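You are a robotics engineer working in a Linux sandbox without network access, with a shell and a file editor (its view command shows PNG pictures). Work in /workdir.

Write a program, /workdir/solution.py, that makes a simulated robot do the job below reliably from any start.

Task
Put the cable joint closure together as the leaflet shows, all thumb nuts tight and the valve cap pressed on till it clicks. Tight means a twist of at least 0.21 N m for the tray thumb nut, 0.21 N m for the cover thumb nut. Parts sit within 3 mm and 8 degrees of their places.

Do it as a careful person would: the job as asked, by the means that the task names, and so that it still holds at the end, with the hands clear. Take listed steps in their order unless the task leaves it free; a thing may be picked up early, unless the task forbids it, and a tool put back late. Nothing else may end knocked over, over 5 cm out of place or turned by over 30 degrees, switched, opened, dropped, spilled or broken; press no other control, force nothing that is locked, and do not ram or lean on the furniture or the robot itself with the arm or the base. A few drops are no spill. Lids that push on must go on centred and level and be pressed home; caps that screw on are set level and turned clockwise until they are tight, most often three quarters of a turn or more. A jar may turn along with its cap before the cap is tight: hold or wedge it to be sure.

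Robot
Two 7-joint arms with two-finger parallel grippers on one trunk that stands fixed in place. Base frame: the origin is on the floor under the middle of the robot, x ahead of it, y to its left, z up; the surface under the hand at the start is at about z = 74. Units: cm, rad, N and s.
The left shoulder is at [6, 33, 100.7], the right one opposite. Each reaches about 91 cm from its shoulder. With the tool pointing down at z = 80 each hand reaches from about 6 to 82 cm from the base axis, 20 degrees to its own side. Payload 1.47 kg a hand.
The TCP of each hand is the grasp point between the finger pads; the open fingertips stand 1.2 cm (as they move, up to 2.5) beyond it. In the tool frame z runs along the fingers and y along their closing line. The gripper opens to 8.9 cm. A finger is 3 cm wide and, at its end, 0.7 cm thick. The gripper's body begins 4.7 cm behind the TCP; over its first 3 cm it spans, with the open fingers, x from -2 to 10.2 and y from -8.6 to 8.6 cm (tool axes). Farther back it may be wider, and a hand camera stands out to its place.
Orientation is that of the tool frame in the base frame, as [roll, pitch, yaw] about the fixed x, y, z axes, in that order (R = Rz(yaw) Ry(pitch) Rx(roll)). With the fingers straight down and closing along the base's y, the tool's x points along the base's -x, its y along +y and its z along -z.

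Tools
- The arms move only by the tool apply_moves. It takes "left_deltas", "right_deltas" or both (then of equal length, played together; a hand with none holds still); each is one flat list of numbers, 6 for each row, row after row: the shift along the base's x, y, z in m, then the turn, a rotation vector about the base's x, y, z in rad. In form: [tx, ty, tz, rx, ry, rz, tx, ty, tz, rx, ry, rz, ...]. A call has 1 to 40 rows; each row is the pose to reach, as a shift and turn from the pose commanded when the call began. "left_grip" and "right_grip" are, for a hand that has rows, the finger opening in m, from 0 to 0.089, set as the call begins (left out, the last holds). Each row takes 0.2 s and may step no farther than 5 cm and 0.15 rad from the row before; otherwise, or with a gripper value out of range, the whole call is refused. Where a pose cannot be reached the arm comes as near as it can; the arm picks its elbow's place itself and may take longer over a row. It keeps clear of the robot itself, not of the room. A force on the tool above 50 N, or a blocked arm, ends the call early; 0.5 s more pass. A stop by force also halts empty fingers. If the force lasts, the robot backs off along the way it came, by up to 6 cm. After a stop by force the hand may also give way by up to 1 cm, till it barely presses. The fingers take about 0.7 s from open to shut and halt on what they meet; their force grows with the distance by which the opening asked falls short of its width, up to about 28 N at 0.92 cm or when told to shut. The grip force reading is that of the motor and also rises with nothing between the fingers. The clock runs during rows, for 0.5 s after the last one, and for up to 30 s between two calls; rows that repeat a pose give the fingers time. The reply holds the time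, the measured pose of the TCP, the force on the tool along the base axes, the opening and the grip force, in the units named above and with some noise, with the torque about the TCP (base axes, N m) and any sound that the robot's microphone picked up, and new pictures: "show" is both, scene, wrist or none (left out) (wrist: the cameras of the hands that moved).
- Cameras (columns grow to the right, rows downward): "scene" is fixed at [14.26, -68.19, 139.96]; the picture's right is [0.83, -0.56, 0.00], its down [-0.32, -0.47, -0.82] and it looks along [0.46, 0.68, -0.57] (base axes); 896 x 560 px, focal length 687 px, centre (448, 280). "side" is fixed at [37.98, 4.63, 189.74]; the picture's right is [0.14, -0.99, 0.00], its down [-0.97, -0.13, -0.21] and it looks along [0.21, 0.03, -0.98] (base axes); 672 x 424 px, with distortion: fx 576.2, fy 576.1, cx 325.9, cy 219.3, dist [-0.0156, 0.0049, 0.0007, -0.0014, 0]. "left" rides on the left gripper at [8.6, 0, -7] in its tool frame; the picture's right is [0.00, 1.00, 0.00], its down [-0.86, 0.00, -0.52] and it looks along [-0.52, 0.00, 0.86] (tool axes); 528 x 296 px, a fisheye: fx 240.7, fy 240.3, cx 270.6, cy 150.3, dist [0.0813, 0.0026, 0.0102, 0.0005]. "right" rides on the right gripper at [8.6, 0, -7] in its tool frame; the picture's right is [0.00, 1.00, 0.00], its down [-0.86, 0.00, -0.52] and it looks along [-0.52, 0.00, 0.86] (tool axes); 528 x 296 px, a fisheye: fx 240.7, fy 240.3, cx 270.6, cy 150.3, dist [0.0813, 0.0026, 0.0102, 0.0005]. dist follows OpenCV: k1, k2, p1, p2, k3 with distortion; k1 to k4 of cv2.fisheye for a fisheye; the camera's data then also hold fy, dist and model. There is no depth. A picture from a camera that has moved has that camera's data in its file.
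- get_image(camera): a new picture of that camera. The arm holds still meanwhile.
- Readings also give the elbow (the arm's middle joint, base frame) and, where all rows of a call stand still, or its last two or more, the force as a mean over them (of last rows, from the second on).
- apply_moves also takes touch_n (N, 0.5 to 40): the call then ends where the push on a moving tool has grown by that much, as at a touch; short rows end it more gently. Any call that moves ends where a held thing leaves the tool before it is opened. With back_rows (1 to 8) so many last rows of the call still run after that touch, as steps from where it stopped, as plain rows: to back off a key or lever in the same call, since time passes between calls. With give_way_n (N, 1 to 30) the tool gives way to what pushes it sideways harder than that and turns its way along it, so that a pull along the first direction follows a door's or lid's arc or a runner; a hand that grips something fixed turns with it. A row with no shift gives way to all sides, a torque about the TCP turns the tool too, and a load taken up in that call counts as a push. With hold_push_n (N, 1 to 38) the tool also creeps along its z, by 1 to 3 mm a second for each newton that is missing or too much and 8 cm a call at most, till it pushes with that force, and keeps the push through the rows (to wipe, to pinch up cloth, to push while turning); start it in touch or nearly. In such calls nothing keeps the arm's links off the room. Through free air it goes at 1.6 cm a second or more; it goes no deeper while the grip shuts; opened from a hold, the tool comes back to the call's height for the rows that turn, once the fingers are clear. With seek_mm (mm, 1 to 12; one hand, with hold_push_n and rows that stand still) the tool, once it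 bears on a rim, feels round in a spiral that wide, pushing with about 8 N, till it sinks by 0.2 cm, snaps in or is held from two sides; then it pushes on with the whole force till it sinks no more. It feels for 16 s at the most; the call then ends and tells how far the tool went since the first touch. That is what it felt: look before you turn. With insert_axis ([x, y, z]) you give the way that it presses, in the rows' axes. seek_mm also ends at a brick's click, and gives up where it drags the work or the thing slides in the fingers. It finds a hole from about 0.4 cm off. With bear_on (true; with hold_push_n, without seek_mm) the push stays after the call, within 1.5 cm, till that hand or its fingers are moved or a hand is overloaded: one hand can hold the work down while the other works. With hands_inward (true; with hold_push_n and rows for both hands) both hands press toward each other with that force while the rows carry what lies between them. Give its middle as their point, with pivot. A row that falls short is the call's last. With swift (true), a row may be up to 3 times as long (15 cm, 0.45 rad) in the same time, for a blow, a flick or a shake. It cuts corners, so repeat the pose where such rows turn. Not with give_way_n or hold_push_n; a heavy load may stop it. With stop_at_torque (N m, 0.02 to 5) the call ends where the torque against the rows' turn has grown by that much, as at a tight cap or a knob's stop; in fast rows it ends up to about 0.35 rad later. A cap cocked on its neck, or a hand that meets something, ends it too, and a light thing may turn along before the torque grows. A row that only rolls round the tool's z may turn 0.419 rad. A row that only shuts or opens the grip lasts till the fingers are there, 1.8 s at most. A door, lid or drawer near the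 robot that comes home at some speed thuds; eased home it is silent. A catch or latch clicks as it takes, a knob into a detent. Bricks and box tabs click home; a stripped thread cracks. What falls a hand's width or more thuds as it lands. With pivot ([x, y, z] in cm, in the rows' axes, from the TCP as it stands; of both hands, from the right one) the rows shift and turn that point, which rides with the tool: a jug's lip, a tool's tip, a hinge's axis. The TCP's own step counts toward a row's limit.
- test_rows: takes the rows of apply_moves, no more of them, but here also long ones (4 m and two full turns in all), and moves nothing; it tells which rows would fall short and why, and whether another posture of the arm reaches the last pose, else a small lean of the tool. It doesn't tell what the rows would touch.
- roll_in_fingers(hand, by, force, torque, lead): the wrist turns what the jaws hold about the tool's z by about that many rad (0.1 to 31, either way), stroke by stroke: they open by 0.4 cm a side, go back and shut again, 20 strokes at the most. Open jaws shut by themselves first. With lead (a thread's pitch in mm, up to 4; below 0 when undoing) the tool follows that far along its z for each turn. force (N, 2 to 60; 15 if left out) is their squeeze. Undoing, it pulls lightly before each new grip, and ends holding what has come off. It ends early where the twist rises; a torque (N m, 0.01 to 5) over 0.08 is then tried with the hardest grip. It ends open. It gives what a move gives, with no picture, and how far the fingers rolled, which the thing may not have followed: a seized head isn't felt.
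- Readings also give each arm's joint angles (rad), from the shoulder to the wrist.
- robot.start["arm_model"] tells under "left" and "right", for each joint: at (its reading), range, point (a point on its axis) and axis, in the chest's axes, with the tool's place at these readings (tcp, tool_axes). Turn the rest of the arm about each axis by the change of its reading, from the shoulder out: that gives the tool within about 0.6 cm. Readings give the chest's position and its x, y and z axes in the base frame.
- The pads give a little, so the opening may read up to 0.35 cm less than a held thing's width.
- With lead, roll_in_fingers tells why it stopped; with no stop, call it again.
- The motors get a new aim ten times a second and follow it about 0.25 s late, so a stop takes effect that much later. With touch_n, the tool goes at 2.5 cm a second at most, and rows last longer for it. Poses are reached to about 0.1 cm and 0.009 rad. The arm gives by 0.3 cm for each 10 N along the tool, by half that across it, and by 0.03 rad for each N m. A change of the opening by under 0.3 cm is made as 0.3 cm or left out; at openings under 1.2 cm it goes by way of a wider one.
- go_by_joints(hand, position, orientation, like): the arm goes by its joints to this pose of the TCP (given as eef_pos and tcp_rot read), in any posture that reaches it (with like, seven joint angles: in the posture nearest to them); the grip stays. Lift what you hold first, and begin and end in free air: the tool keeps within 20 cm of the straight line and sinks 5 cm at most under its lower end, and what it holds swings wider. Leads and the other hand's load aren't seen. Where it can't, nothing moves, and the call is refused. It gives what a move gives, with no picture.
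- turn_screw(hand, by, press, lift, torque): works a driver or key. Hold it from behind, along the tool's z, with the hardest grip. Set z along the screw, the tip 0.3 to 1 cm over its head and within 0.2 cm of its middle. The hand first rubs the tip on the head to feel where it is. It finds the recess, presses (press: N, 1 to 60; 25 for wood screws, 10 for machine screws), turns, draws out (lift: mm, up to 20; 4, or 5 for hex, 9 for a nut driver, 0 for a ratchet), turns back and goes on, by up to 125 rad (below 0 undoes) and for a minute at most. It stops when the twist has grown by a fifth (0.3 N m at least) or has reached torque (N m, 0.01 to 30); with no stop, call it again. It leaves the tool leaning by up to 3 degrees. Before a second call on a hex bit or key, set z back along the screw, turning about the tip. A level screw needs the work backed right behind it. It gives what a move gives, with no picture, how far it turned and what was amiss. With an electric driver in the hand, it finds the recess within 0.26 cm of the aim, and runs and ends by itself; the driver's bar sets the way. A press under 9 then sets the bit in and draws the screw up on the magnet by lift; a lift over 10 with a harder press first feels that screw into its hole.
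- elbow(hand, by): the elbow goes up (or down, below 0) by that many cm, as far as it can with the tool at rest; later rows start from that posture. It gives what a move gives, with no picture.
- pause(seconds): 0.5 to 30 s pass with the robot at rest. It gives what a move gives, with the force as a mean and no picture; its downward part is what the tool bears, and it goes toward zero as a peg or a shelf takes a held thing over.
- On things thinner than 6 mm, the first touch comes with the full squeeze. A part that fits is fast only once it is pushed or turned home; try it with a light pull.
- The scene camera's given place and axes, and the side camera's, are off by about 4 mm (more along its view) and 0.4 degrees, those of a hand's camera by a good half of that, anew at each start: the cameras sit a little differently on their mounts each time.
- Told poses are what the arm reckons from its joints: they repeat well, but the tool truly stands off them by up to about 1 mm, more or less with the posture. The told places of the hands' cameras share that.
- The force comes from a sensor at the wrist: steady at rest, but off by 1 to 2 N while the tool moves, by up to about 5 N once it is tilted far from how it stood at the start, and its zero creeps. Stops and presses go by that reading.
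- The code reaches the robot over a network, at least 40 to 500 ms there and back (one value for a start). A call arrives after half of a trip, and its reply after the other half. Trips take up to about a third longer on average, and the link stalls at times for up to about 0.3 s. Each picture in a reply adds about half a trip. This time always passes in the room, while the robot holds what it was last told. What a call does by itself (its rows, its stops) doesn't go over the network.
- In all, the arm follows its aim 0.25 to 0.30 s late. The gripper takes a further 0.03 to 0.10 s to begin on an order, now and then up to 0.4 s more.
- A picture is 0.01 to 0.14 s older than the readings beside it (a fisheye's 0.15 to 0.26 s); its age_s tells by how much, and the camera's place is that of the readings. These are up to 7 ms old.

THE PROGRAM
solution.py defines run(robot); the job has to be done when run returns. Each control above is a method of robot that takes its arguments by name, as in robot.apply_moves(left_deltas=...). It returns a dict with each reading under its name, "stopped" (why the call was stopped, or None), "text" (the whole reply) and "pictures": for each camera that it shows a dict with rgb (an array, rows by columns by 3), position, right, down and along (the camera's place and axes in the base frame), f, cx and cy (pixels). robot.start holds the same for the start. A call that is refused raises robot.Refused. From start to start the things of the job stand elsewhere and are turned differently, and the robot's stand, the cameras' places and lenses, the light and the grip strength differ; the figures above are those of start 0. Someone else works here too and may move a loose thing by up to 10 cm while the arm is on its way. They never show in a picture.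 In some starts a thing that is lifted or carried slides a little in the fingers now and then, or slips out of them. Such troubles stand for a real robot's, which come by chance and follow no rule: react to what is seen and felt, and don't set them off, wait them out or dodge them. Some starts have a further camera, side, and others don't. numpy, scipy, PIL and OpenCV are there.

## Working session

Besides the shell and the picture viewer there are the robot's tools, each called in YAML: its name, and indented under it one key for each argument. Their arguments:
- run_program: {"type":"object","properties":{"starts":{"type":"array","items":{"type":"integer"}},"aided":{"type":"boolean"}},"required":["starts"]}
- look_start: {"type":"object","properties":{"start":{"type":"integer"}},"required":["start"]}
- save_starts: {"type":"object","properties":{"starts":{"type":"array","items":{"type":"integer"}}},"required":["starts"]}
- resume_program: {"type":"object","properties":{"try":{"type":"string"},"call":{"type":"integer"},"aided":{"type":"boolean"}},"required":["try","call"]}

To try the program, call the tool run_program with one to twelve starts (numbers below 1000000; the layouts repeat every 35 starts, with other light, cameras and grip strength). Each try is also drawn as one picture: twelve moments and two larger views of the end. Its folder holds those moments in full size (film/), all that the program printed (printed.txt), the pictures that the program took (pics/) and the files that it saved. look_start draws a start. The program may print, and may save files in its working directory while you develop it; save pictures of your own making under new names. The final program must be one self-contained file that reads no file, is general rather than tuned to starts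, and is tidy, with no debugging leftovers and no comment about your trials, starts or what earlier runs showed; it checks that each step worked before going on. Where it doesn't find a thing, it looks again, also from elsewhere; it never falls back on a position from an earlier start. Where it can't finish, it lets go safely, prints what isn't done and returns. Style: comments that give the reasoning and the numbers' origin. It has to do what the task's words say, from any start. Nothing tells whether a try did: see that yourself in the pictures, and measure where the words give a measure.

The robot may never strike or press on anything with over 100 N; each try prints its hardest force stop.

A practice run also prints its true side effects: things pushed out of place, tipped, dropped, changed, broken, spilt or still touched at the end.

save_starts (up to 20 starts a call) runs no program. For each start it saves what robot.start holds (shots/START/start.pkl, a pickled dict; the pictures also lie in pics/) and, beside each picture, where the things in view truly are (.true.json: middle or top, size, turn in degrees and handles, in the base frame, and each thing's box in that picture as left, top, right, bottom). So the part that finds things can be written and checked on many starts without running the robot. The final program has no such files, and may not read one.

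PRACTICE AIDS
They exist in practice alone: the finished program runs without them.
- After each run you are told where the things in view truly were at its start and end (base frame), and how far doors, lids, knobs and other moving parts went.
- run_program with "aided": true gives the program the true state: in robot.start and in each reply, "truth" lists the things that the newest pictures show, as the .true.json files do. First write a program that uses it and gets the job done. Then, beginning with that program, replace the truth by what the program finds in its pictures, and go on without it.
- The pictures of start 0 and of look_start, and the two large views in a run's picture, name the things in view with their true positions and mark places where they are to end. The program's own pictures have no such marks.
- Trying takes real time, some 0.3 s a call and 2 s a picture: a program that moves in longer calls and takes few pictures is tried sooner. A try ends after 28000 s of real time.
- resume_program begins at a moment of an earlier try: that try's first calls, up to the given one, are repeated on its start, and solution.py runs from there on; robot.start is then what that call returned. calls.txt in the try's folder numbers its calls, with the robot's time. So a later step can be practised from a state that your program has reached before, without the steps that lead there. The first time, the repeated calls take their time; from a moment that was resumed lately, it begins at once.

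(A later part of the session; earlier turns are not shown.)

```bash
cd /workdir && cat src/g_plan.py src/b_shape.py
```

```text
# ------------------------------------------------------------------------------------------------
# Choosing grasps
# ------------------------------------------------------------------------------------------------

CRUISE = TABLE + 15.0   # TCP height at which any held part clears the studs, and a nut the valve
TIP_MARGIN = 0.12       # fingertips stay this far above the bench
ROOMY, SNUG = 0.7, 0.3  # air between each finger and the part, before and after holding it
SCANT = 0.2             # all that the seals leave a finger beside the fitted earth link
CLOCK = np.arange(12) * np.pi / 6
QUARTER_ROLL = (np.pi / 2, 0, 0)


@dataclass
class Plan:
    """How one arm takes a part, and where to."""
    pick: np.ndarray            # the tool's pose in the part's frame, as the fingers close
    grasp: np.ndarray           # the same once they have squared the part up between them
    width: float
    fits: bool                  # whether it goes to its seat, or only to a better place to take it
    arm: Arm = None
    goal: np.ndarray = None     # the part's pose at the end
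    air: float = ROOMY


def hand_points(opening):
    """Points all over the hand and its camera's bracket, in the tool's frame."""
    points = []
    for low, high in [*gripper_shape(opening).boxes, np.array([(2, -3, -13), (11.5, 3, -5.2)])]:
        counts = np.ceil((high - low) / (0.6 if (high - low).max() < 4 else 1.3)).astype(int) + 1
        block = grid(*map(np.linspace, low, high, counts))
        points.append(block[((block == low) | (block == high)).any(1)])
    return np.vstack(points)


def crowding(tool, opening, blockers):
    """A cost for how close the hand comes to other things; inf if they bar its way in."""
    hand = hand_points(opening)
    points = carry(tool, hand)
    # The hand's model is on the large side, so an overlap of 2 mm is still worth a gentle try.
    if (points[hand[:, 2] < -4.6, 2].min() < TABLE + 0.5
            or hindrance(points, tool[:3, 2], blockers, -0.2) > 0.3):
        return np.inf
    room = clearance(points, blockers)
    return max(0, 1.2 - room) ** 2 + (8 - 20 * room) * (room < 0)


def blindness(tool, blockers):
    """A cost for having other things between the camera and the part, on the last 3 cm in."""
    sight = np.linspace((8.6, 0, -10), (0.7, 0, 0), 15)
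    return 2.0 * (clearance(carry(tool, sight), blockers) < 0.6)


def holds(kind, anyhow):
    """Cost, width and place in the part's frame of each way to hold it, and whether it will do
    for fitting.  The fingers close along the place's y."""
    shape, usual = kind.shape, kind.grips[0][1]
    is_tray = 6 < shape.high[0] < 8
    # A tray that lies far off is taken by its near end, a part in a corner with the fingers' edges.
    offsets = (0, -2.5, 2.5, -5, 5) if is_tray else (0, -1, 1) if anyhow else (0,)
    for offset in offsets:
        cost = 0.02 * offset ** 2 if is_tray else abs(offset)
        for yaw, width in [(yaw, usual) for yaw in CLOCK / 2] if shape.is_round else kind.grips:
            place = flat(z=kind.tip + kind.bite, yaw=yaw) @ flat(offset)
            yield cost + 0.5 * (width != usual), width, place, width == usual
        # By top and underside.  A tray then stands on edge; against a wall, only that edge is free.
        for y in both(2.1) + both(2.7) if is_tray else (0,):
            place = frame((offset, y, shape.middle[2]), QUARTER_ROLL)
            yield cost + (3 if abs(y) > 2.5 else 1), shape.high[2], place, False


def grasps(kind, pose, anyhow=False):
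    """Costs and plans, as yet without arm or goal, of the ways to take a part that lies so.

    The hand may lean about the fingers' closing line.  If any grasp will do, it may also lean
    along that line, as far as both fingers still meet the part.
    """
    floor = max(TABLE + TIP_MARGIN, underside(kind.shape, pose) + min(kind.tip, TIP_MARGIN))
    skews = (0, -1, 1) if anyhow and not kind.shape.is_round else (0,)
    for (cost, width, place, usual), flip, lean, skew in itertools.product(
            holds(kind, anyhow), (0, np.pi), np.arange(-12, 12) * np.pi / 12, skews):
        fits = usual and abs(lean) < (0.01 if kind.twist else 0.3) and not skew
        square = place @ flat(yaw=flip) @ frame(turn=(0, lean, 0)) @ DOWN
        askew = square @ frame(turn=(skew * min(0.4, 1.2 * kind.bite / width), 0, 0))
        tool = pose @ askew
        if tilt(tool) < np.pi - MAX_LEAN or not (fits or anyhow):
            continue
        # A leaning finger reaches lowest with one corner, so that corner is brought to the part.
        tool = tool @ frame((tool[2, 0], 0, kind.bite - finger_length(width)))
        corners = grid(both(1.5), both(width / 2 + 1), [finger_length(width)])
        rise = max(0, floor - carry(tool, corners)[:, 2].min())
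        pick = inverse(pose) @ raised(tool, rise)
        if fits:
            pick = raised(pick, max(0, kind.tip - carry(pick, corners)[:, 2].min()))
        grasp = square @ inverse(askew) @ pick
        yield cost + 4 * abs(skew) + looseness(kind, grasp, width), Plan(pick, grasp, width, fits)


def looseness(kind, grasp, width):
    """A cost for having less than half a square centimetre (10 cells) of a pad on the part."""
    xs, zs = np.linspace(-1.35, 1.35, 10), finger_length(width) - np.arange(0.1, 2, 1 / 6)
    cells = min((kind.shape.distance(carry(grasp, grid(xs, [y], zs))) < 0).sum()
                for y in both(width / 2 - 0.1))
    return max(0, 10 - cells) / 2 if cells > 2 else np.inf


def likenesses(kind, pose):
    """All poses in which the part sits the same as in this one."""
    return [pose @ flat(yaw=yaw) for yaw in (CLOCK if kind.shape.is_round else (0, np.pi))]


def cheapest(options, pose, blockers):
    """Cost and plan of the best of the (cost so far, plan) options, once crowding is counted."""
    best, taking = (np.inf, None), {}
    for cost, plan in sorted(options, key=first):
        if cost >= best[0]:
            break
        if id(plan.pick) not in taking:
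            blind = blindness(pose @ plan.pick, blockers)
            # A fifth more air is allowed for, lest a finger's back land on a rim by a hair.
            taking[id(plan.pick)] = min(
                (crowding(pose @ plan.pick, plan.width + 2.4 * air, blockers) + blind + risk, air)
                for air, risk in ((ROOMY, 0), (SNUG, 0.7)))
        extra, plan.air = taking[id(plan.pick)]
        if cost + extra < best[0]:
            cost += extra + crowding(plan.goal @ plan.grasp, plan.width + 2 * SCANT, blockers)
            best = min(best, (cost, plan), key=first)
    return best


def fitting_options(arms, kind, pose, seat):
    """Ways to take a part from where it lies straight to its seat."""
    for (cost, plan), arm in itertools.product(grasps(kind, pose), arms):
        taking = cost + arm.strain(pose @ plan.pick)
        for goal in likenesses(kind, seat) if np.isfinite(taking) else ():
            start, end = arm.winding(pose @ plan.pick), arm.winding(goal @ plan.grasp)
            # A nut needs room for a long first stroke, to catch the thread.
            if not kind.twist or end > 1.0:
                yield (taking + arm.strain(goal @ plan.grasp) + 0.05 * abs(end - start),
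                       replace(plan, arm=arm, goal=goal))


def stood_at(spot, yaw, way_up, kind, plan):
    """A held part's pose when it, or else a fingertip, comes down on the bench; and its drop."""
    pose = nudged(way_up, np.r_[spot, 0] - way_up[:3, 3], (0, 0, yaw))
    corners = carry(pose @ plan.grasp, grid(both(1.5), [0], [finger_length(plan.width)]))
    bottom = underside(kind.shape, pose)
    drop = max(0, bottom - corners[:, 2].min() + TIP_MARGIN / 2)
    return raised(pose, TABLE - bottom + drop), drop


def ways_up(kind, grasp):
    """The ways up in which a part that is held so can be stood."""
    closing = grasp[:3, 1]
    ways = [frame(turn=closing * quarters * np.pi / 2) for quarters in range(4)]
    if abs(closing[2]) > 0.5:
        # With a finger under it, it cannot be laid flat; but from 30 degrees a tray settles flat.
        ways = [frame(turn=QUARTER_ROLL) @ way for way in ways]
        ways += [frame(turn=(roll, 0, 0)) for roll in both(np.pi / 6) if kind.shape.radius > 5]
    return [way for way in ways if tilt(way @ grasp) > np.pi - MAX_LEAN]


def righting_cost(arms, spot, yaw, blockers):
    """How hard it is to get at a part that lies on this spot, with its foot pointing this way."""
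    tool = flat(*spot, TABLE + 1.8, yaw) @ frame(turn=(0, -np.pi / 4, 0)) @ DOWN @ flat(z=-2)
    return min(7, min(arm.strain(tool) for arm in arms) + crowding(tool, 4, blockers))


def staging_options(arm, arms, kind, pose, seat, spot, blockers):
    """Ways for one arm to stand a part on a free spot from which it can be fitted.

    One that is upside down takes two such moves: the first lays it on its side.  One that lies in
    a corner may have to be carried out as it lies.
    """
    fitting = [min([10, *map(first, fitting_options(arms, kind, flat(*spot, TABLE, yaw), seat))])
               for yaw in CLOCK[:1 if kind.shape.is_round else 6]]
    righting = [min(fitting) + righting_cost(arms, spot, yaw, blockers) for yaw in CLOCK]
    for cost, plan in grasps(kind, pose, anyhow=True):
        taking = cost + arm.strain(pose @ plan.pick)
        ways = ways_up(kind, plan.grasp) if np.isfinite(taking) else ()
        for way_up, (index, yaw) in itertools.product(ways, enumerate(CLOCK)):
            goal, drop = stood_at(spot, yaw, way_up, kind, plan)
            foot = round(np.arctan2(-goal[1, 2], -goal[0, 2]) / CLOCK[1])
            onward = righting[foot] if tilt(goal) > 1 else fitting[index % len(fitting)]
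            yield (taking + arm.strain(goal @ plan.grasp) + 3 * drop + onward + 3.5 * tilt(goal),
                   replace(plan, arm=arm, goal=goal, fits=False))


def shoves(shape, pose, blockers):
    """The level pushes that a plate would give way to, each with the pose it would leave it in."""
    points, middle = carry(pose, shape.points), carry(pose, shape.middle)
    for axis, sign in itertools.product(pose[:3, :2].T, (-1, 1)):
        way, slope = unit(sign * axis * (1, 1, 0)), np.arcsin(np.clip(sign * axis[2], -1, 1))
        if abs(slope) < 0.3:
            for length in (3, 6, 9, 12):
                if clearance(points + length * way, blockers) < -0.1:
                    break
                yield length * way, nudged(pose, length * way)
        elif 0.3 < slope < 1.3:
            # It leans on something.  Pushed at its foot, it slides up that and stands on edge.
            length = np.ptp(points @ way) - shape.high[2] - 0.2
            after = nudged(pose, turn=np.cross(way, (0, 0, 1)) * (np.pi / 2 - slope))
            after = nudged(after, middle + way * length / 2 - carry(after, shape.middle))
            yield length * way, raised(after, underside(shape, pose) - underside(shape, after))


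def shoving_options(arms, shape, pose, shift, blockers):
    """Cost, arm and first tool pose of each way to push a plate by this shift, fingers shut."""
    points, way = carry(pose, shape.points), unit(shift)
    behind = carry(pose, shape.middle)
    behind += way * ((points @ way).min() - behind @ way - 1.5 - ROOMY)
    # The foot of a leaning plate is met higher up, at the corner of its edge.
    behind[2] = points[:, 2].min() + np.clip(np.ptp(points[:, 2]) / 8, TIP_MARGIN, 0.55)
    for aside, yaw, arm in itertools.product((0, *both(1.4), *both(2.7)), CLOCK[::3], arms):
        start = flat(*behind, np.arctan2(way[1], way[0])) @ flat(0, aside, finger_length(0), yaw)
        tools = [nudged(start @ DOWN, share * shift) for share in (0, 0.5, 1)]
        cost = max(map(arm.strain, tools)) + 0.2 * abs(aside) + 0.1 * np.linalg.norm(shift)
        if np.isfinite(cost):
            yield cost + max(crowding(tool, 0, blockers) for tool in tools), arm, tools[0]


# ------------------------------------------------------------------------------------------------
# Models
# ------------------------------------------------------------------------------------------------

# Ranges of hue (degrees), saturation and value, in pictures balanced on the blue bench mat.  They
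# are wide enough for the gripper's shadow, so brass counts as yellow and brown as orange.
HUES = (-30, 330)
COLOURS = {
    "mat": [((185, 222), (0.18, 0.45), (0.45, 9))],
    "red": [((-15, 11), (0.45, 1), (0.1, 9))],
    "orange": [((11, 36), (0.25, 1), (0.2, 9))],
    "yellow": [((34, 72), (0.17, 1), (0.25, 9))],
    "lime": [((68, 112), (0.25, 1), (0.15, 9))],
    "green": [((115, 165), (0.28, 1), (0.15, 9))],
    "blue": [((212, 240), (0.47, 1), (0.15, 9))],
    "white": [(HUES, (0, 0.17), (0.9, 9))],
    "pale": [(HUES, (0, 0.21), (0.55, 9))],
    "grey": [(HUES, (0, 0.22), (0.2, 1.05))],
    "lit grey": [(HUES, (0, 0.2), (0.52, 0.95))],   # the shell stays under 0.5
    "dark": [(HUES, (0, 0.3), (0, 0.6))],
    "colourless": [(HUES, (0, 0.19), (0, 9))],
    "any": [(HUES, (0, 1), (0, 9))],
}
COLOURS["brassy"] = COLOURS["yellow"] + COLOURS["white"]    # brass may mirror a lamp


class Shape:
    """Coloured boxes and upright cylinders, and points along the edges a camera can see."""

    def __init__(self, spacing=1.0, colour="dark", swing=np.pi / 2):
        self.spacing = spacing  # between the edge points
        self.colour = colour    # the main colour, by which the thing is looked for
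        self.swing = swing      # how far it may stand turned, either way
        self.marks = None       # lines that tell its top from its underside
        self.boxes, self.box_colours = np.zeros((0, 2, 3)), []
        self.rods, self.rod_colours = np.zeros((0, 5)), []
        self.points, self.tangents = np.zeros((0, 3)), np.zeros((0, 3))
        self.low, self.high = np.full(3, np.inf), np.full(3, -np.inf)

    @property
    def middle(self):
        return (self.low + self.high) / 2

    @property
    def radius(self):
        return np.linalg.norm(self.high - self.low) / 2

    @property
    def is_round(self):
        """Round parts look the same at any yaw, all others after half a turn."""
        return not len(self.boxes)

    @property
    def colours(self):
        return np.array(self.box_colours + self.rod_colours)

    @property
    def heart(self):
        """The middle of what has the main colour, if that is one solid; else of the whole."""
        middles = np.vstack([self.boxes.mean(1), np.c_[self.rods[:, :2], self.rods[:, 3:].mean(1)]])
        own = middles[self.colours == list(COLOURS).index(self.colour)]
        return own[0] if len(own) == 1 else self.middle

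    def _edge(self, points, tangents):
        self.points = np.vstack([self.points, points])
        self.tangents = np.vstack([self.tangents, np.broadcast_to(tangents, points.shape)])

    def _solid(self, low, high, colour):
        self.low, self.high = np.minimum(self.low, low), np.maximum(self.high, high)
        return list(COLOURS).index(colour or self.colour)

    def line(self, a, b):
        a, b = np.array(a, float), np.array(b, float)
        count = max(2, int(np.linalg.norm(b - a) / self.spacing))
        self._edge(a + (b - a) * (np.arange(count)[:, None] + 0.5) / count, unit(b - a))

    def loop(self, corners, z):
        for a, b in zip(corners, corners[1:] + corners[:1]):
            self.line((*a, z), (*b, z))

    def circle(self, x, y, z, radius):
        count = max(10, int(2 * np.pi * radius / self.spacing))
        angle = np.arange(count) * 2 * np.pi / count
        cos, sin = np.cos(angle), np.sin(angle)
        self._edge(np.c_[cos, sin, 0 * cos] * radius + (x, y, z), np.c_[-sin, cos, 0 * cos])

    def prism(self, corners, low, high):
        self.loop(corners, low)
        self.loop(corners, high)
        for corner in corners:
            self.line((*corner, low), (*corner, high))

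    def block(self, xs, ys, zs, colour=None):
        """A solid box whose edges are not used."""
        corners = np.sort(np.array([xs, ys, zs], float).T, axis=0)
        self.boxes = np.vstack([self.boxes, [corners]])
        self.box_colours.append(self._solid(*corners, colour))

    def box(self, xs, ys, zs, colour=None):
        self.block(xs, ys, zs, colour)
        self.prism(rectangle(xs, ys), *zs)

    def rod(self, x, y, radius, low, high, colour=None):
        """A solid cylinder whose rims are not used."""
        self.rods = np.vstack([self.rods, (x, y, radius, low, high)])
        self.rod_colours.append(
            self._solid((x - radius, y - radius, low), (x + radius, y + radius, high), colour))

    def cylinder(self, x, y, radius, low, high, colour=None):
        self.rod(x, y, radius, low, high, colour)
        self.circle(x, y, low, radius)
        self.circle(x, y, high, radius)

    def face(self, z):
        """Start the marks, which lie on the end face at this height and show only from its side."""
        self.marks = Shape(self.spacing)
        self.marks.block(both(9), both(9), (z, self.middle[2]))
        return self.marks

    def edges(self, eye):
        """Edge points and directions, with the outlines that the cylinders show to this eye."""
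        points, tangents = [self.points], [self.tangents]
        for x, y, radius, low, high in self.rods:
            away = np.hypot(eye[0] - x, eye[1] - y)
            if away <= radius:
                continue
            count = max(2, int((high - low) / self.spacing))
            z = low + (high - low) * (np.arange(count) + 0.5) / count
            for side in (-1, 1):
                angle = np.arctan2(eye[1] - y, eye[0] - x) + side * np.arccos(radius / away)
                points.append(grid([x + radius * np.cos(angle)], [y + radius * np.sin(angle)], z))
                tangents.append(np.tile((0.0, 0.0, 1.0), (count, 1)))
        return np.vstack(points), np.vstack(tangents)

    def _entries(self, eye, points, grown):
        """Where each ray from the eye (0) through a point (1) enters each solid; else inf."""
        rays = points - eye
        rays = np.where(np.abs(rays) < 1e-9, 1e-9, rays)

        def slab(low, high, axis):
            a = (low[:, None] - grown - eye[axis]) / rays[:, axis]
            b = (high[:, None] + grown - eye[axis]) / rays[:, axis]
            return np.minimum(a, b), np.maximum(a, b)

        def shared(*spans):
            near = np.max([span[0] for span in spans], axis=0)
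            far = np.min([span[1] for span in spans], axis=0)
            return np.where((near < far) & (far > 0), near, np.inf)

        offset = eye[:2] - self.rods[:, :2]
        square = (rays[:, :2] ** 2).sum(1)
        nearest = -offset @ rays[:, :2].T / square
        outside = (offset ** 2).sum(1) - (self.rods[:, 2] + grown) ** 2
        half = np.sqrt(np.maximum(nearest ** 2 - outside[:, None] / square, 0))
        return np.vstack([
            shared(*(slab(self.boxes[:, 0, k], self.boxes[:, 1, k], k) for k in range(3))),
            shared((nearest - half, nearest + half), slab(self.rods[:, 3], self.rods[:, 4], 2))])

    def entry(self, eye, points, grown=0.0):
        return self._entries(eye, points, grown).min(0)

    def patches(self, eye):
        """An even spread of surface points that the eye sees, their colours, and points beside."""
        margin = 0.3 + 0.1 * self.radius
        across = np.linalg.svd((self.middle - eye)[None])[2][1:]
        steps = np.linspace(-1, 1, 21) * (self.radius + margin)
        plane = self.middle + grid(steps, steps) @ across
        entries = self._entries(eye, plane, 0.0)
        inside = np.isfinite(entries).any(0)
        beside = np.isfinite(self.entry(eye, plane, margin)) & ~inside
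        surface = eye + (plane[inside] - eye) * entries.min(0)[inside, None]
        return surface, self.colours[entries.argmin(0)[inside]], plane[beside]

    def box_distance(self, points):
        """How far each point is from the box around the whole shape; below 0 inside it."""
        past = np.maximum(self.low - points, points - self.high)
        return np.linalg.norm(np.maximum(past, 0), axis=-1) + np.minimum(past.max(-1), 0)

    def distance(self, points):
        """How far each point is from the solid; below 0 inside it."""
        points = points[:, None]
        past_box = np.maximum(self.boxes[:, 0] - points, points - self.boxes[:, 1])
        past_rod = np.stack([
            np.linalg.norm(points[..., :2] - self.rods[:, :2], axis=-1) - self.rods[:, 2],
            np.maximum(self.rods[:, 3] - points[..., 2], points[..., 2] - self.rods[:, 4])], -1)
        return np.hstack([np.linalg.norm(np.maximum(past, 0), axis=-1) + np.minimum(past.max(-1), 0)
                          for past in (past_box, past_rod)]).min(1)


def rectangle(xs, ys):
    return [(xs[0], ys[0]), (xs[1], ys[0]), (xs[1], ys[1]), (xs[0], ys[1])]


def both(half):
    return (-half, half)
```

```bash
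cd /workdir && cat src/f_arm.py src/c_parts.py && cat build.py && ls dev && cat dev/lib.py dev/e6.py
```

```text
# ------------------------------------------------------------------------------------------------
# Arms
# ------------------------------------------------------------------------------------------------

DOWN = frame(turn=(np.pi, 0, 0))    # fingers down, camera on the +x side
WRIST_RANGE = 2.7                   # the last joint stops at 3.05 rad either way
MAX_LEAN = 1.1                      # leaning farther brings the hand's body down on the bench
WIDE_OPEN, SHUT = 8.9, 0.1          # empty fingers read 0, and 0.25 or more on the lid's edge


class Setback(Exception):
    """Something went wrong that another attempt may mend."""


class Slipped(Setback):
    """The part is no longer between the fingers."""

    def __init__(self):
        super().__init__("it slipped out of the fingers")


class FellShort(Setback):
    """The arm cannot get there from the posture that it is in."""


class Bumped(Setback):
    """The hand met something where there should have been free air."""


def lean_and_yaw(tool):
    """A tool pose as a yaw of the downward tool, then a lean about a level axis."""
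    lean = unit(np.array([tool[1, 2], -tool[0, 2], 0])) * (np.pi - tilt(tool))
    upright = frame(turn=-lean) @ tool
    return lean, np.arctan2(upright[1, 0], upright[0, 0])


class Arm:
    """One arm: its latest readings, what it can reach, and straight moves between poses."""

    def __init__(self, robot, hand):
        self.robot, self.hand = robot, hand
        chest = frame(robot.start["chest position"])
        chest[:3, :3] = np.array(robot.start["chest axes"]).T
        self.shoulder = carry(chest, robot.start["arm_model"][hand]["point"][0])
        self.side = np.sign(self.shoulder[1])
        self.read(robot.start)
        self.aim = self.pose    # the commanded pose, from which all rows count
        self.camera = Camera(robot.start["pictures"][hand], self.pose)
        self.load = None    # the held part's shape, and its pose in the tool's frame

    @property
    def holding(self):
        return self.load is not None

    def read(self, reply):
        value = {key[len(self.hand) + 1:]: reply[key] for key in reply if key.startswith(self.hand)}
        turn = Rotation.from_euler("xyz", value["tcp_rot"])
        self.pose = frame(value["eef_pos"], turn.as_rotvec())
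        self.opening = value["width"]
        self.force = np.array(value["contact_force"])
        self.torque = np.array(value["wrist_torque"])
        self.joints = np.array(value["joint angles"])
        # How far the wrist is wound anticlockwise from having the camera away from the shoulder.
        self.wound = self.joints[6] * self.side
        return reply

    def view(self, reply):
        return View(reply["pictures"][self.hand]["rgb"], self.camera, self.pose, self.opening)

    def bearing(self, tool):
        x, y = tool[:2, 3] - self.shoulder[:2]
        return np.arctan2(y, x)

    def slack(self, tool):
        """How much farther the arm could stretch.

        From the arm model: the wrist lies 24.7 cm behind the TCP and 7.6 cm off the tool's axis,
        and gets 64.9 cm from the shoulder; the last half centimetre is left unused.
        """
        x, y, z = carry(inverse(tool), self.shoulder)
        return 64.4 - np.hypot(z + 24.7, np.hypot(x, y) - 7.6)

    def outward(self, pose):
        """How much of a pose's z points away from the shoulder."""
        return pose[:2, 2] @ unit(pose[:2, 3] - self.shoulder[:2])

    def winding(self, tool):
        """How far the wrist would be wound with the tool in this pose."""
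        return wrap(lean_and_yaw(tool)[1] - self.bearing(tool))

    def strain(self, tool):
        """A cost for holding the tool so, and for backing off from there: inf is impossible."""
        lean, wound, slack = np.pi - tilt(tool), abs(self.winding(tool)), self.slack(tool)
        if slack < 0 or lean > MAX_LEAN or wound > WRIST_RANGE:
            return np.inf
        # The nearer the hand, the steeper the forearm; a tool in line with it makes the wrist flip.
        if not -0.55 < self.outward(tool) < 0.83 - 0.015 * slack:
            return np.inf
        # The wrist gets no nearer than 26 cm to its shoulder, and has to stay ahead of the other.
        if (self.slack(tool @ flat(z=-4)) < -0.5 or self.slack(tool @ flat(z=-10)) > 38
                or carry(tool, (0, 0, -35))[0] < 20):
            return np.inf
        across = max(0, -self.side * self.bearing(tool) - 0.6)
        return 1.8 * lean + 0.4 * lean ** 2 + 0.02 * wound ** 4 + 0.5 * np.exp(-slack / 2) + across

    def within_reach(self, tool):
        """The pose, leaned outward as far as it takes to get there."""
        axis = np.array([np.sin(self.bearing(tool)), -np.cos(self.bearing(tool)), 0])
        while self.slack(tool) < 0 and tilt(tool) > np.pi - MAX_LEAN:
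            tool = nudged(tool, turn=0.02 * axis)
        return tool

    def path(self, waypoints, step, turn_step):
        """Row poses along straight lines; the wrist turns the way that avoids its end stop."""
        here, rows = self.aim, []
        lean, yaw = lean_and_yaw(here)
        unwrapped = self.bearing(here) + self.wound
        yaw = unwrapped + wrap(yaw - unwrapped)
        for there in waypoints:
            new_lean, new_yaw = lean_and_yaw(there)
            nearest = yaw if abs(wrap(new_yaw - yaw)) < 0.3 else self.bearing(there)
            new_yaw = nearest + wrap(new_yaw - nearest)
            shift = there[:3, 3] - here[:3, 3]
            turn = abs(new_yaw - yaw) + np.linalg.norm(new_lean - lean)
            count = max(1, int(np.ceil(max(np.linalg.norm(shift) / step, turn / turn_step))))
            for t in np.arange(1, count + 1) / count:
                rows.append(frame(here[:3, 3] + t * shift, lean + t * (new_lean - lean))
                            @ flat(yaw=yaw + t * (new_yaw - yaw)) @ DOWN)
            here, lean, yaw = there, new_lean, new_yaw
        return rows

    def play(self, rows, opening=None, anchored=False, **options):
        """Send row poses, 40 to a call, and keep track of the commanded pose.

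        No reply tells that pose, so after a stop or a push it is taken from the measured one,
        and put right by later moves unless the hand is then anchored to something fixed.
        """
        if opening is not None:
            options[self.hand + "_grip"] = float(np.clip(opening, 0, WIDE_OPEN)) / 100
        for start in range(0, len(rows), 40):
            some = rows[start:start + 40]
            deltas = [np.r_[(row[:3, 3] - self.aim[:3, 3]) / 100, turn_between(self.aim, row)]
                      for row in some]
            options[self.hand + "_deltas"] = np.concatenate(deltas).tolist()
            reply = self.read(self.robot.apply_moves(**options))
            stop = reply["stopped"] or ""
            if stop or "hold_push_n" in options:
                self.aim = self.pose
                if "left the tool" in stop:
                    raise Slipped
                if "passed its limit" in stop or "was blocked" in stop:
                    raise Bumped("the %s hand bumped into something" % self.hand)
                break
            miss, twist = self.pose[:3, 3] - some[-1][:3, 3], turn_between(some[-1], self.pose)
            error = max(np.linalg.norm(miss), 10 * np.linalg.norm(twist))
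            # A miss of under 1.5 mm is mostly the arm's own play; a larger one is in the count.
            trust = 0 if anchored else 0.3 if error < 0.15 else 1
            self.aim = nudged(some[-1], trust * miss, trust * twist)
            if error > 2.5:     # a hard push leaves up to 1.6 cm in the count
                raise FellShort("the %s arm fell short" % self.hand)
        return reply

    def move(self, *waypoints, step=4.5, **options):
        """Go through the waypoints in rows just inside the limits of 5 cm and 0.15 rad."""
        return self.play(self.path(waypoints, step, 0.3 if "swift" in options else 0.14), **options)

    def feel(self, goal, force=4.0, step=0.45):
        """Move gently toward a pose; returns how far short of it the tool met something."""
        stopped = self.move(goal, step=step, touch_n=force)["stopped"]
        return np.linalg.norm(self.pose[:3, 3] - goal[:3, 3]) if stopped else 0.0

    def push(self, force, **options):
        """Press straight down for 1.6 s."""
        return self.play([self.aim] * 8, hold_push_n=force, insert_axis=[0, 0, -1], **options)

    def grip(self, opening):
        return self.move(self.aim, opening=opening)

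    def look(self, *waypoints, **options):
        """Move, then take a picture.  Two still rows cover the picture's age and the arm's lag."""
        reply = self.move(*waypoints, waypoints[-1], waypoints[-1], show="wrist", **options)
        if reply["stopped"]:
            raise Setback("the %s hand met something" % self.hand)
        return self.view(reply)

    def screw(self, angle, shift=(0, 0, 0), step=0.41, **options):
        """Turn clockwise about the tool's axis; the first, still row lets the fingers finish."""
        shares = np.linspace(0, 1, int(np.ceil(abs(angle) / step)) + 1)
        rows = [nudged(self.aim @ flat(yaw=t * angle), t * np.array(shift)) for t in shares]
        return self.play(rows, **options)

    def straighten(self):
        """Bring the elbow back up.  Left to itself it drifts aside until a joint meets its stop."""
        if max(abs(self.joints[[2, 4]])) > 1.8:
            self.unfold()
        elif abs(np.sin(self.joints[1]) * np.sin(self.joints[2])) > 0.3:
            self.read(self.robot.elbow(hand=self.hand, by=30))
            self.aim = self.pose

    def unfold(self):
        """Rise well clear of everything, then go by joints to the plain, elbow-up posture."""
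        bearing, height = self.bearing(self.pose), TABLE + 26
        with suppress(Setback):
            self.move(self.within_reach(raised(self.aim, height - self.aim[2, 3])))
        place = self.shoulder[:2] + 48 * np.array([np.cos(bearing), np.sin(bearing)])
        self.read(self.robot.go_by_joints(
            hand=self.hand, position=[*place, height], orientation=[np.pi, 0, bearing],
            like=[-self.side * bearing, 0, 0, 1.6, 0, 1.5, 0]))
        self.aim = self.pose


# The parts' sizes are measured from close-up pictures, to about 0.3 mm.  Each frame has its origin
# in the middle of the underside.  The shell's x points from the cartridge ring to the brass pins.
STUDS = rectangle(both(9.0), both(6.6))
RIM, PLATE, STUD_TOP, TRAY_HEIGHT = 5.8, 0.7, 7.5, 1.0


def shell_shape():
    shape = Shape(0.45)
    shape.block(both(13.45), both(5.3), (0, 0.8))                               # floor
    shape.rod(-9.8, 0, 1.35, 0.8, 2.4)                                          # cartridge ring
    shape.circle(-9.8, 0, 2.4, 1.35)
    shape.circle(-9.8, 0, 2.4, 1.08)
    shape.rod(0, 0, 0.3, 4.7, 6.3, "pale")                                      # tray stud
    for side in (-1, 1):
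        shape.block(both(13.45), (side * 4.8, side * 5.3), (0, 5.3))            # wall
        shape.block(both(13.45), (side * 4.8, side * 7.95), (5.3, RIM))         # flange
        shape.loop(rectangle(both(13.45), (side * 4.82, side * 7.95)), RIM)
        shape.loop(rectangle(both(13.43), (side * 5.44, side * 5.76)), RIM)     # gasket
        shape.block((side * 12.5, side * 13.45), both(5.3), (0, 2.4))           # end wall
        for ys in ((-4.8, -3.7), both(1.0), (3.7, 4.8)):                        # teeth by the slots
            shape.block((side * 12.5, side * 13.45), ys, (2.4, 5.0))
            shape.block((side * 12.65, side * 13.35), ys, (5.0, RIM))
            shape.loop(rectangle((side * 12.65, side * 13.35), ys), RIM)
        shape.rod(side * 5.5, 0, 0.4, 1.2, 6.0)                                 # tray post
        shape.rod(9.8, side * 2.1, 0.3, 0.8, 3.0, "yellow")                     # earth pin
    for x, y in STUDS:
        shape.rod(x, y, 0.3, RIM, STUD_TOP - 0.1, "pale")
        shape.circle(x, y, STUD_TOP, 0.2)
    return shape


def stud_shape():
    """What shows of a cover stud above the cover."""
    shape = Shape(0.08, "pale")
    shape.rod(0, 0, 0.29, 0.1, 0.65)
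    shape.rod(0, 0, 0.22, 0.8, 1.0)
    shape.circle(0, 0, 1.0, 0.22)
    return shape


def cover_shape():
    shape = Shape(0.45)
    shape.box(both(13.97), both(7.98), (0, PLATE))
    shape.box(both(7.5), both(2.48), (PLATE, 3.0))                              # grip
    shape.rod(0, 0, 0.36, 3.0, 4.1, "yellow")                                   # valve
    for x, y in STUDS:
        shape.circle(x, y, PLATE, 0.42)
    return shape


def seal_shape(colour, lit=None):
    """An H in plan, with a foot that is chamfered by about 1.5 mm and has two grooves."""
    shape = Shape(0.15, lit or colour)
    shape.block(both(1.0), both(1.2), (0.3, 3.38), colour)
    shape.block(both(0.88), both(1.15), (0, 0.3), colour)
    foot = shape.face(0)
    for side in (-1, 1):
        shape.block((side * 0.56, side * 1.0), both(1.57), (0.3, 3.38), colour)
        shape.block((side * 0.68, side * 0.88), both(1.45), (0, 0.3), colour)
        shape.line((side * 0.88, -1.45, 0), (side * 0.88, 1.45, 0))
        shape.line((-0.6, side * 1.15, 0), (0.6, side * 1.15, 0))
        foot.line((side * 0.57, -1, 0), (side * 0.57, 1, 0))
    half = [(1.0, 1.57), (0.56, 1.57), (0.56, 1.2), (-0.56, 1.2), (-0.56, 1.57), (-1.0, 1.57)]
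    outline = half + [(-x, -y) for x, y in half]
    shape.loop(outline, 3.38)
    for corner in outline:
        shape.line((*corner, 0.4), (*corner, 3.38))
    return shape


def lid_shape(colour="white", height=0.4):
    shape = Shape(0.25, colour)
    shape.box(both(7.0), both(2.7), (0, height), "pale" if colour == "white" else colour)
    for x, radius in ((-5.5, 0.48), (0, 0.41), (5.5, 0.48)):
        shape.circle(x, 0, 0, radius)
        shape.circle(x, 0, height, radius)
    return shape


def tray_shape(colour):
    """A thicker lid, with two pockets of seven white sleeves each."""
    shape = lid_shape(colour, TRAY_HEIGHT)
    top = shape.face(TRAY_HEIGHT)
    for side in (-1, 1):
        shape.block((side * 1.0, side * 4.6), both(2.1), (0.5, TRAY_HEIGHT + 0.001), "any")
        for y in np.linspace(-1.95, 1.95, 14):
            top.line((side * 2.3, y, TRAY_HEIGHT), (side * 3.3, y, TRAY_HEIGHT))
    return shape


def link_shape():
    shape = Shape(0.15, "lime")
    shape.box(both(0.7), both(2.9), (0, 0.4), "brassy")
    shape.box(both(0.59), both(1.16), (0.4, 3.97))
    for y in both(2.1):
        shape.circle(0, y, 0.4, 0.38)
    return shape


def cartridge_shape():
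    shape = Shape(0.15, "yellow")
    shape.rod(0, 0, 0.945, 0.3, 3.6, "pale")
    shape.cylinder(0, 0, 0.85, 0, 0.05, "pale")                                 # chamfered foot
    shape.cylinder(0, 0, 1.0, 3.6, 4.58)
    return shape


def nut_shape():
    shape = Shape(0.15, "yellow")
    shape.rod(0, 0, 0.75, 0, 0.6, "brassy")
    shape.cylinder(0, 0, 1.34, 0.6, 1.6, "brassy")
    shape.circle(0, 0, 1.6, 0.31)
    shape.circle(0, 0, 0, 0.31)
    shape.circle(0, 0, 0, 0.75)
    shape.face(0).circle(0, 0, 0, 0.75)
    return shape


def cap_shape():
    shape = Shape(0.12, "blue")
    shape.cylinder(0, 0, 0.78, 0, 1.67)
    shape.face(0).circle(0, 0, 0, 0.42)
    return shape


def leaflet_shape():
    """A board that leans back by 30 degrees from the origin, as a flight of steps, and its base."""
    shape = Shape(1.0, "colourless", swing=0.35)    # it faces its reader
    shape.block((0, 20), both(21.15), (0, 0.1))
    shape.block((0.6, 15.4), both(21.1), (0, 1.0))
    for share in np.arange(1, 13) / 12:
        shape.block((15.25 * share, 15.4), both(21.1), (0, 26.4 * share - 0.1))
    shape.line((0, -21.15, 0.2), (0, 21.15, 0.2))
    for y in both(21.15):
        shape.line((0, y, 0.2), (15.25, y, 26.5))
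        shape.line((0, y, 0.1), (20, y, 0.1))
    return shape


@dataclass(eq=False)
class Kind:
    """A sort of part, and how it is held and fitted."""
    name: str
    shape: Shape
    grips: tuple = ()       # (tool yaw in the part's frame, width); the first is used for fitting
    tip: float = 0.0        # height of the fingertips above the part's underside
    bite: float = 0.6       # from the fingertips up to the middle of the gripped faces
    lead: float = 0.0       # how far above its seat the part meets its slot, pins or posts
    push: float = 6.0       # force that takes it home
    twist: float = 0.0      # N m that the task asks of a nut
    stand: float = 0.0      # height of its underside above the bench as it is laid out


ACROSS_X, ACROSS_Y = np.pi / 2, 0.0
PUSH_FIT = 26.0     # the task gives 6 to 24 N for push fits

STUD = stud_shape()
SHELL = Kind("shell", shell_shape())
LEAFLET = Kind("leaflet", leaflet_shape())
COVER = Kind("cover", cover_shape(), ((ACROSS_Y, 5.0),), tip=1.0, bite=1.0, lead=1.7, push=10.0)
RED_SEAL = Kind("blanking seal", seal_shape("red"), ((ACROSS_X, 2.0), (ACROSS_Y, 3.15)),
                tip=1.5, bite=0.9, lead=3.4, push=PUSH_FIT)
GREY_SEAL = replace(RED_SEAL, name="cable seal", shape=seal_shape("grey", "lit grey"))
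CARTRIDGE = Kind("cartridge", cartridge_shape(), ((0.0, 2.0),), tip=2.9, bite=1.1,
                 lead=1.6, push=10.0)
LINK = Kind("earth link", link_shape(), ((ACROSS_X, 1.2), (ACROSS_Y, 2.4)), tip=2.6, bite=0.7,
            lead=2.6, push=12.0)
BLUE_TRAY = Kind("blue tray", tray_shape("blue"), ((ACROSS_Y, 5.4),), tip=0.18, bite=0.4, lead=5.4)
ORANGE_TRAY = replace(BLUE_TRAY, name="orange tray", shape=tray_shape("orange"), lead=4.4)
GREEN_TRAY = replace(BLUE_TRAY, name="green tray", shape=tray_shape("green"), lead=3.4)
BROWN_TRAY = replace(ORANGE_TRAY, name="brown tray", lead=2.4)
LID = replace(BLUE_TRAY, name="tray lid", shape=lid_shape(), tip=-0.12, bite=0.3,
              lead=1.4, stand=1.0)
COVER_NUT = Kind("cover thumb nut", nut_shape(), ((0.0, 2.7),), tip=0.45, lead=1.0,
                 twist=0.21)
TRAY_NUT = replace(COVER_NUT, name="tray thumb nut")
CAP = Kind("valve cap", cap_shape(), ((0.0, 1.6),), tip=0.35, lead=1.3,
           push=PUSH_FIT)

# Pairs that share a model and a colour range: the first of each is the duller one.
DULLER = {TRAY_NUT: COVER_NUT, BROWN_TRAY: ORANGE_TRAY}
VIVID = 0.665   # saturation: brown and brass have 0.4 to 0.62, orange and yellow over 0.7

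# The leaflet's steps, each with the part's seat in the shell's frame.
STEPS = [
    (RED_SEAL, flat(-13, 2.35, 2.4)), (GREY_SEAL, flat(-13, -2.35, 2.4)),
    (GREY_SEAL, flat(13, 2.35, 2.4)), (RED_SEAL, flat(13, -2.35, 2.4)),
    (CARTRIDGE, flat(-9.8, 0, 0.7)), (LINK, flat(9.8, 0, 0.7)),
    *[(kind, flat(z=1.2 + level * TRAY_HEIGHT))
      for level, kind in enumerate((BLUE_TRAY, ORANGE_TRAY, GREEN_TRAY, BROWN_TRAY, LID))],
    (TRAY_NUT, flat(z=1.6 + 4 * TRAY_HEIGHT)),
    (COVER, flat(z=RIM)),
    # Crosswise, so that the cover comes down evenly.
    *[(COVER_NUT, flat(*STUDS[corner], RIM + PLATE)) for corner in (0, 2, 1, 3)],
    (CAP, flat(z=RIM + 3.15)),
]


@dataclass(eq=False)
class Thing:
    """One part, where it was last seen; a fitted part also has its seat."""
    kind: Kind
    pose: np.ndarray
    seat: np.ndarray = None


def solids(things, *but):
    return [(thing.kind.shape, thing.pose) for thing in things if thing not in but]


def finger_length(opening):
    """TCP to fingertips.  They swing on 5.5 cm links: 1.2 cm when open, 2.5 cm at most."""
    return np.sqrt(5.5 ** 2 - (opening / 2 - 0.9) ** 2) - 3.0


def gripper_shape(opening):
    """The hand in the tool's frame: the task's figures, and the fingers' steps from pictures."""
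    shape, tip, inner = Shape(), finger_length(opening), opening / 2
    for side in (-1, 1):
        for thick, start, end in ((0.7, 0, 0.8), (1.35, 0.8, 4.5), (2.3, 4.5, 5.1),
                                  (3.3, 5.1, 7.5)):
            shape.block(both(1.5), (side * inner, side * (inner + thick)), (tip - start, tip - end))
    shape.block(both(2.0), both(max(6.0, inner + 4.2)), (-4.7, -7.7))
    shape.block(both(4.0), both(6.5), (-7.7, -30))
    return shape


import glob,sys,re
src=''.join(open(f).read() for f in sorted(glob.glob('/workdir/src/*.py')))
if sys.argv[1:]==['final']:
    src=''.join(l for l in src.splitlines(True) if not l.lstrip().startswith('note('))
else:
    src+='\n'+''.join(open('/workdir/dev/'+f).read()+'\n' for f in ['note.py','spy.py']+sys.argv[1:])
compile(src,'solution.py','exec')
open('/workdir/solution.py','w').write(src)
base0.py
caselib.py
cases.py
col.py
drop.py
e1.py
e2.py
e3.py
e4.py
e5.py
e6.py
ed.py
lib.py
m1.py
m2.py
meas.py
note.py
spy.py
surv.py
tri.py
x.py
import glob,pickle,sys,json,os,time
sys.path.insert(0,'/workdir')
exec(open('/workdir/dev/note.py').read())
for f in sorted(glob.glob('/workdir/src/*.py')): exec(compile(open(f).read(),f,'exec'))
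from mont import mont
np.set_printoptions(precision=3,suppress=True,linewidth=170)
def toolpose(st,h): return frame(st[h+'_eef_pos'],Rotation.from_euler('xyz',st[h+'_tcp_rot']).as_rotvec())
def loadlog(r):
    if os.path.exists(f'/workdir/runs/{r}/log.pkl'): return pickle.load(open(f'/workdir/runs/{r}/log.pkl','rb'))
    L=[]
    with open(f'/workdir/runs/{r}/log.pks','rb') as f:
        try:
            while True: L.append(pickle.load(f))
        except (EOFError,pickle.UnpicklingError): return L
def mkviews(L,cams=None):
    cams={} if cams is None else cams; V=[]
    for e in L:
        h=e['cam']
        if h not in('left','right'): continue
        T=toolpose(e['state'],h)
        if h not in cams: cams[h]=Camera(e['pic'],T)
        V.append(View(e['pic']['rgb'],cams[h],T,e['state'][h+'_width']))
    return V
def overlay(view,items,scale=2,blockers=(),crop=None):
    im=cv2.resize(np.clip(view.rgb,0,255).astype(np.uint8)[...,::-1],None,fx=scale,fy=scale,interpolation=cv2.INTER_CUBIC)
    for sh,P in items:
        pts,_=visible_edges(view,sh,P,list(blockers))
        for u,v in view.pixels(carry(P,pts)): cv2.circle(im,(int(((u+.5)*scale-.5)*8),int(((v+.5)*scale-.5)*8)),6,(255,0,255),-1,cv2.LINE_AA,3)
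    if crop:
        sh,P=items[0]; c=view.pixels(carry(P,sh.middle))*scale; im=cv2.getRectSubPix(im,(crop,crop),(float(c[0]),float(c[1])))
    return im
KINDS={k.name:k for k in list(globals().values()) if isinstance(k,Kind)}
def viewof(e):
    h=e['cam']; T=toolpose(e['state'],h); c=Camera(e['pic'],T)
    if 'cams' in e: vars(c).update(e['cams'][h])
    return View(e['pic']['rgb'],c,T,e['state'][h+'_width'])
def thingsof(e): return [Thing(KINDS[n],p,s) for n,p,s in e['things']]
def entries(r,*idx):
    out={}
    with open(glob.glob(f'/workdir/runs/{r}')[0]+'/log.pks','rb') as f:
        for i in range(max(idx)+1):
            e=pickle.load(f)
            if i in idx: out[i]=e
    return [out[i] for i in idx]
exec(open('/workdir/dev/lib.py').read())
exec(open('/workdir/dev/surv.py').read())
for r in ('020_start295','020_start288'):
    a,b=entries(r,47,48); T=thingsof(a); B=Bench(R); B.things=T; arm=B.arms[1]
    print([ (t.kind.name,t.pose[:3,3], np.degrees(np.arctan2(t.pose[1,0],t.pose[0,0]))) for t in B.all(LEAFLET)])
    tray=B.all(ORANGE_TRAY)[0]
    arm.read(a['state']); pick=arm.pose@flat(z=3.2); arm.aim=raised(pick,4)
    load=carry(inverse(pick)@tray.pose,tray.kind.shape.points)
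    goal=toolpose(b['state'],'right')
    for row in arm.path(B.route(arm,goal),3,0.3):
        print(row[:3,3],'hand %.1f load %.1f'%(clearance(carry(row,hand_points(WIDE_OPEN)),solids(B.all(LEAFLET))),clearance(carry(row,load),solids(B.all(LEAFLET)))))
```

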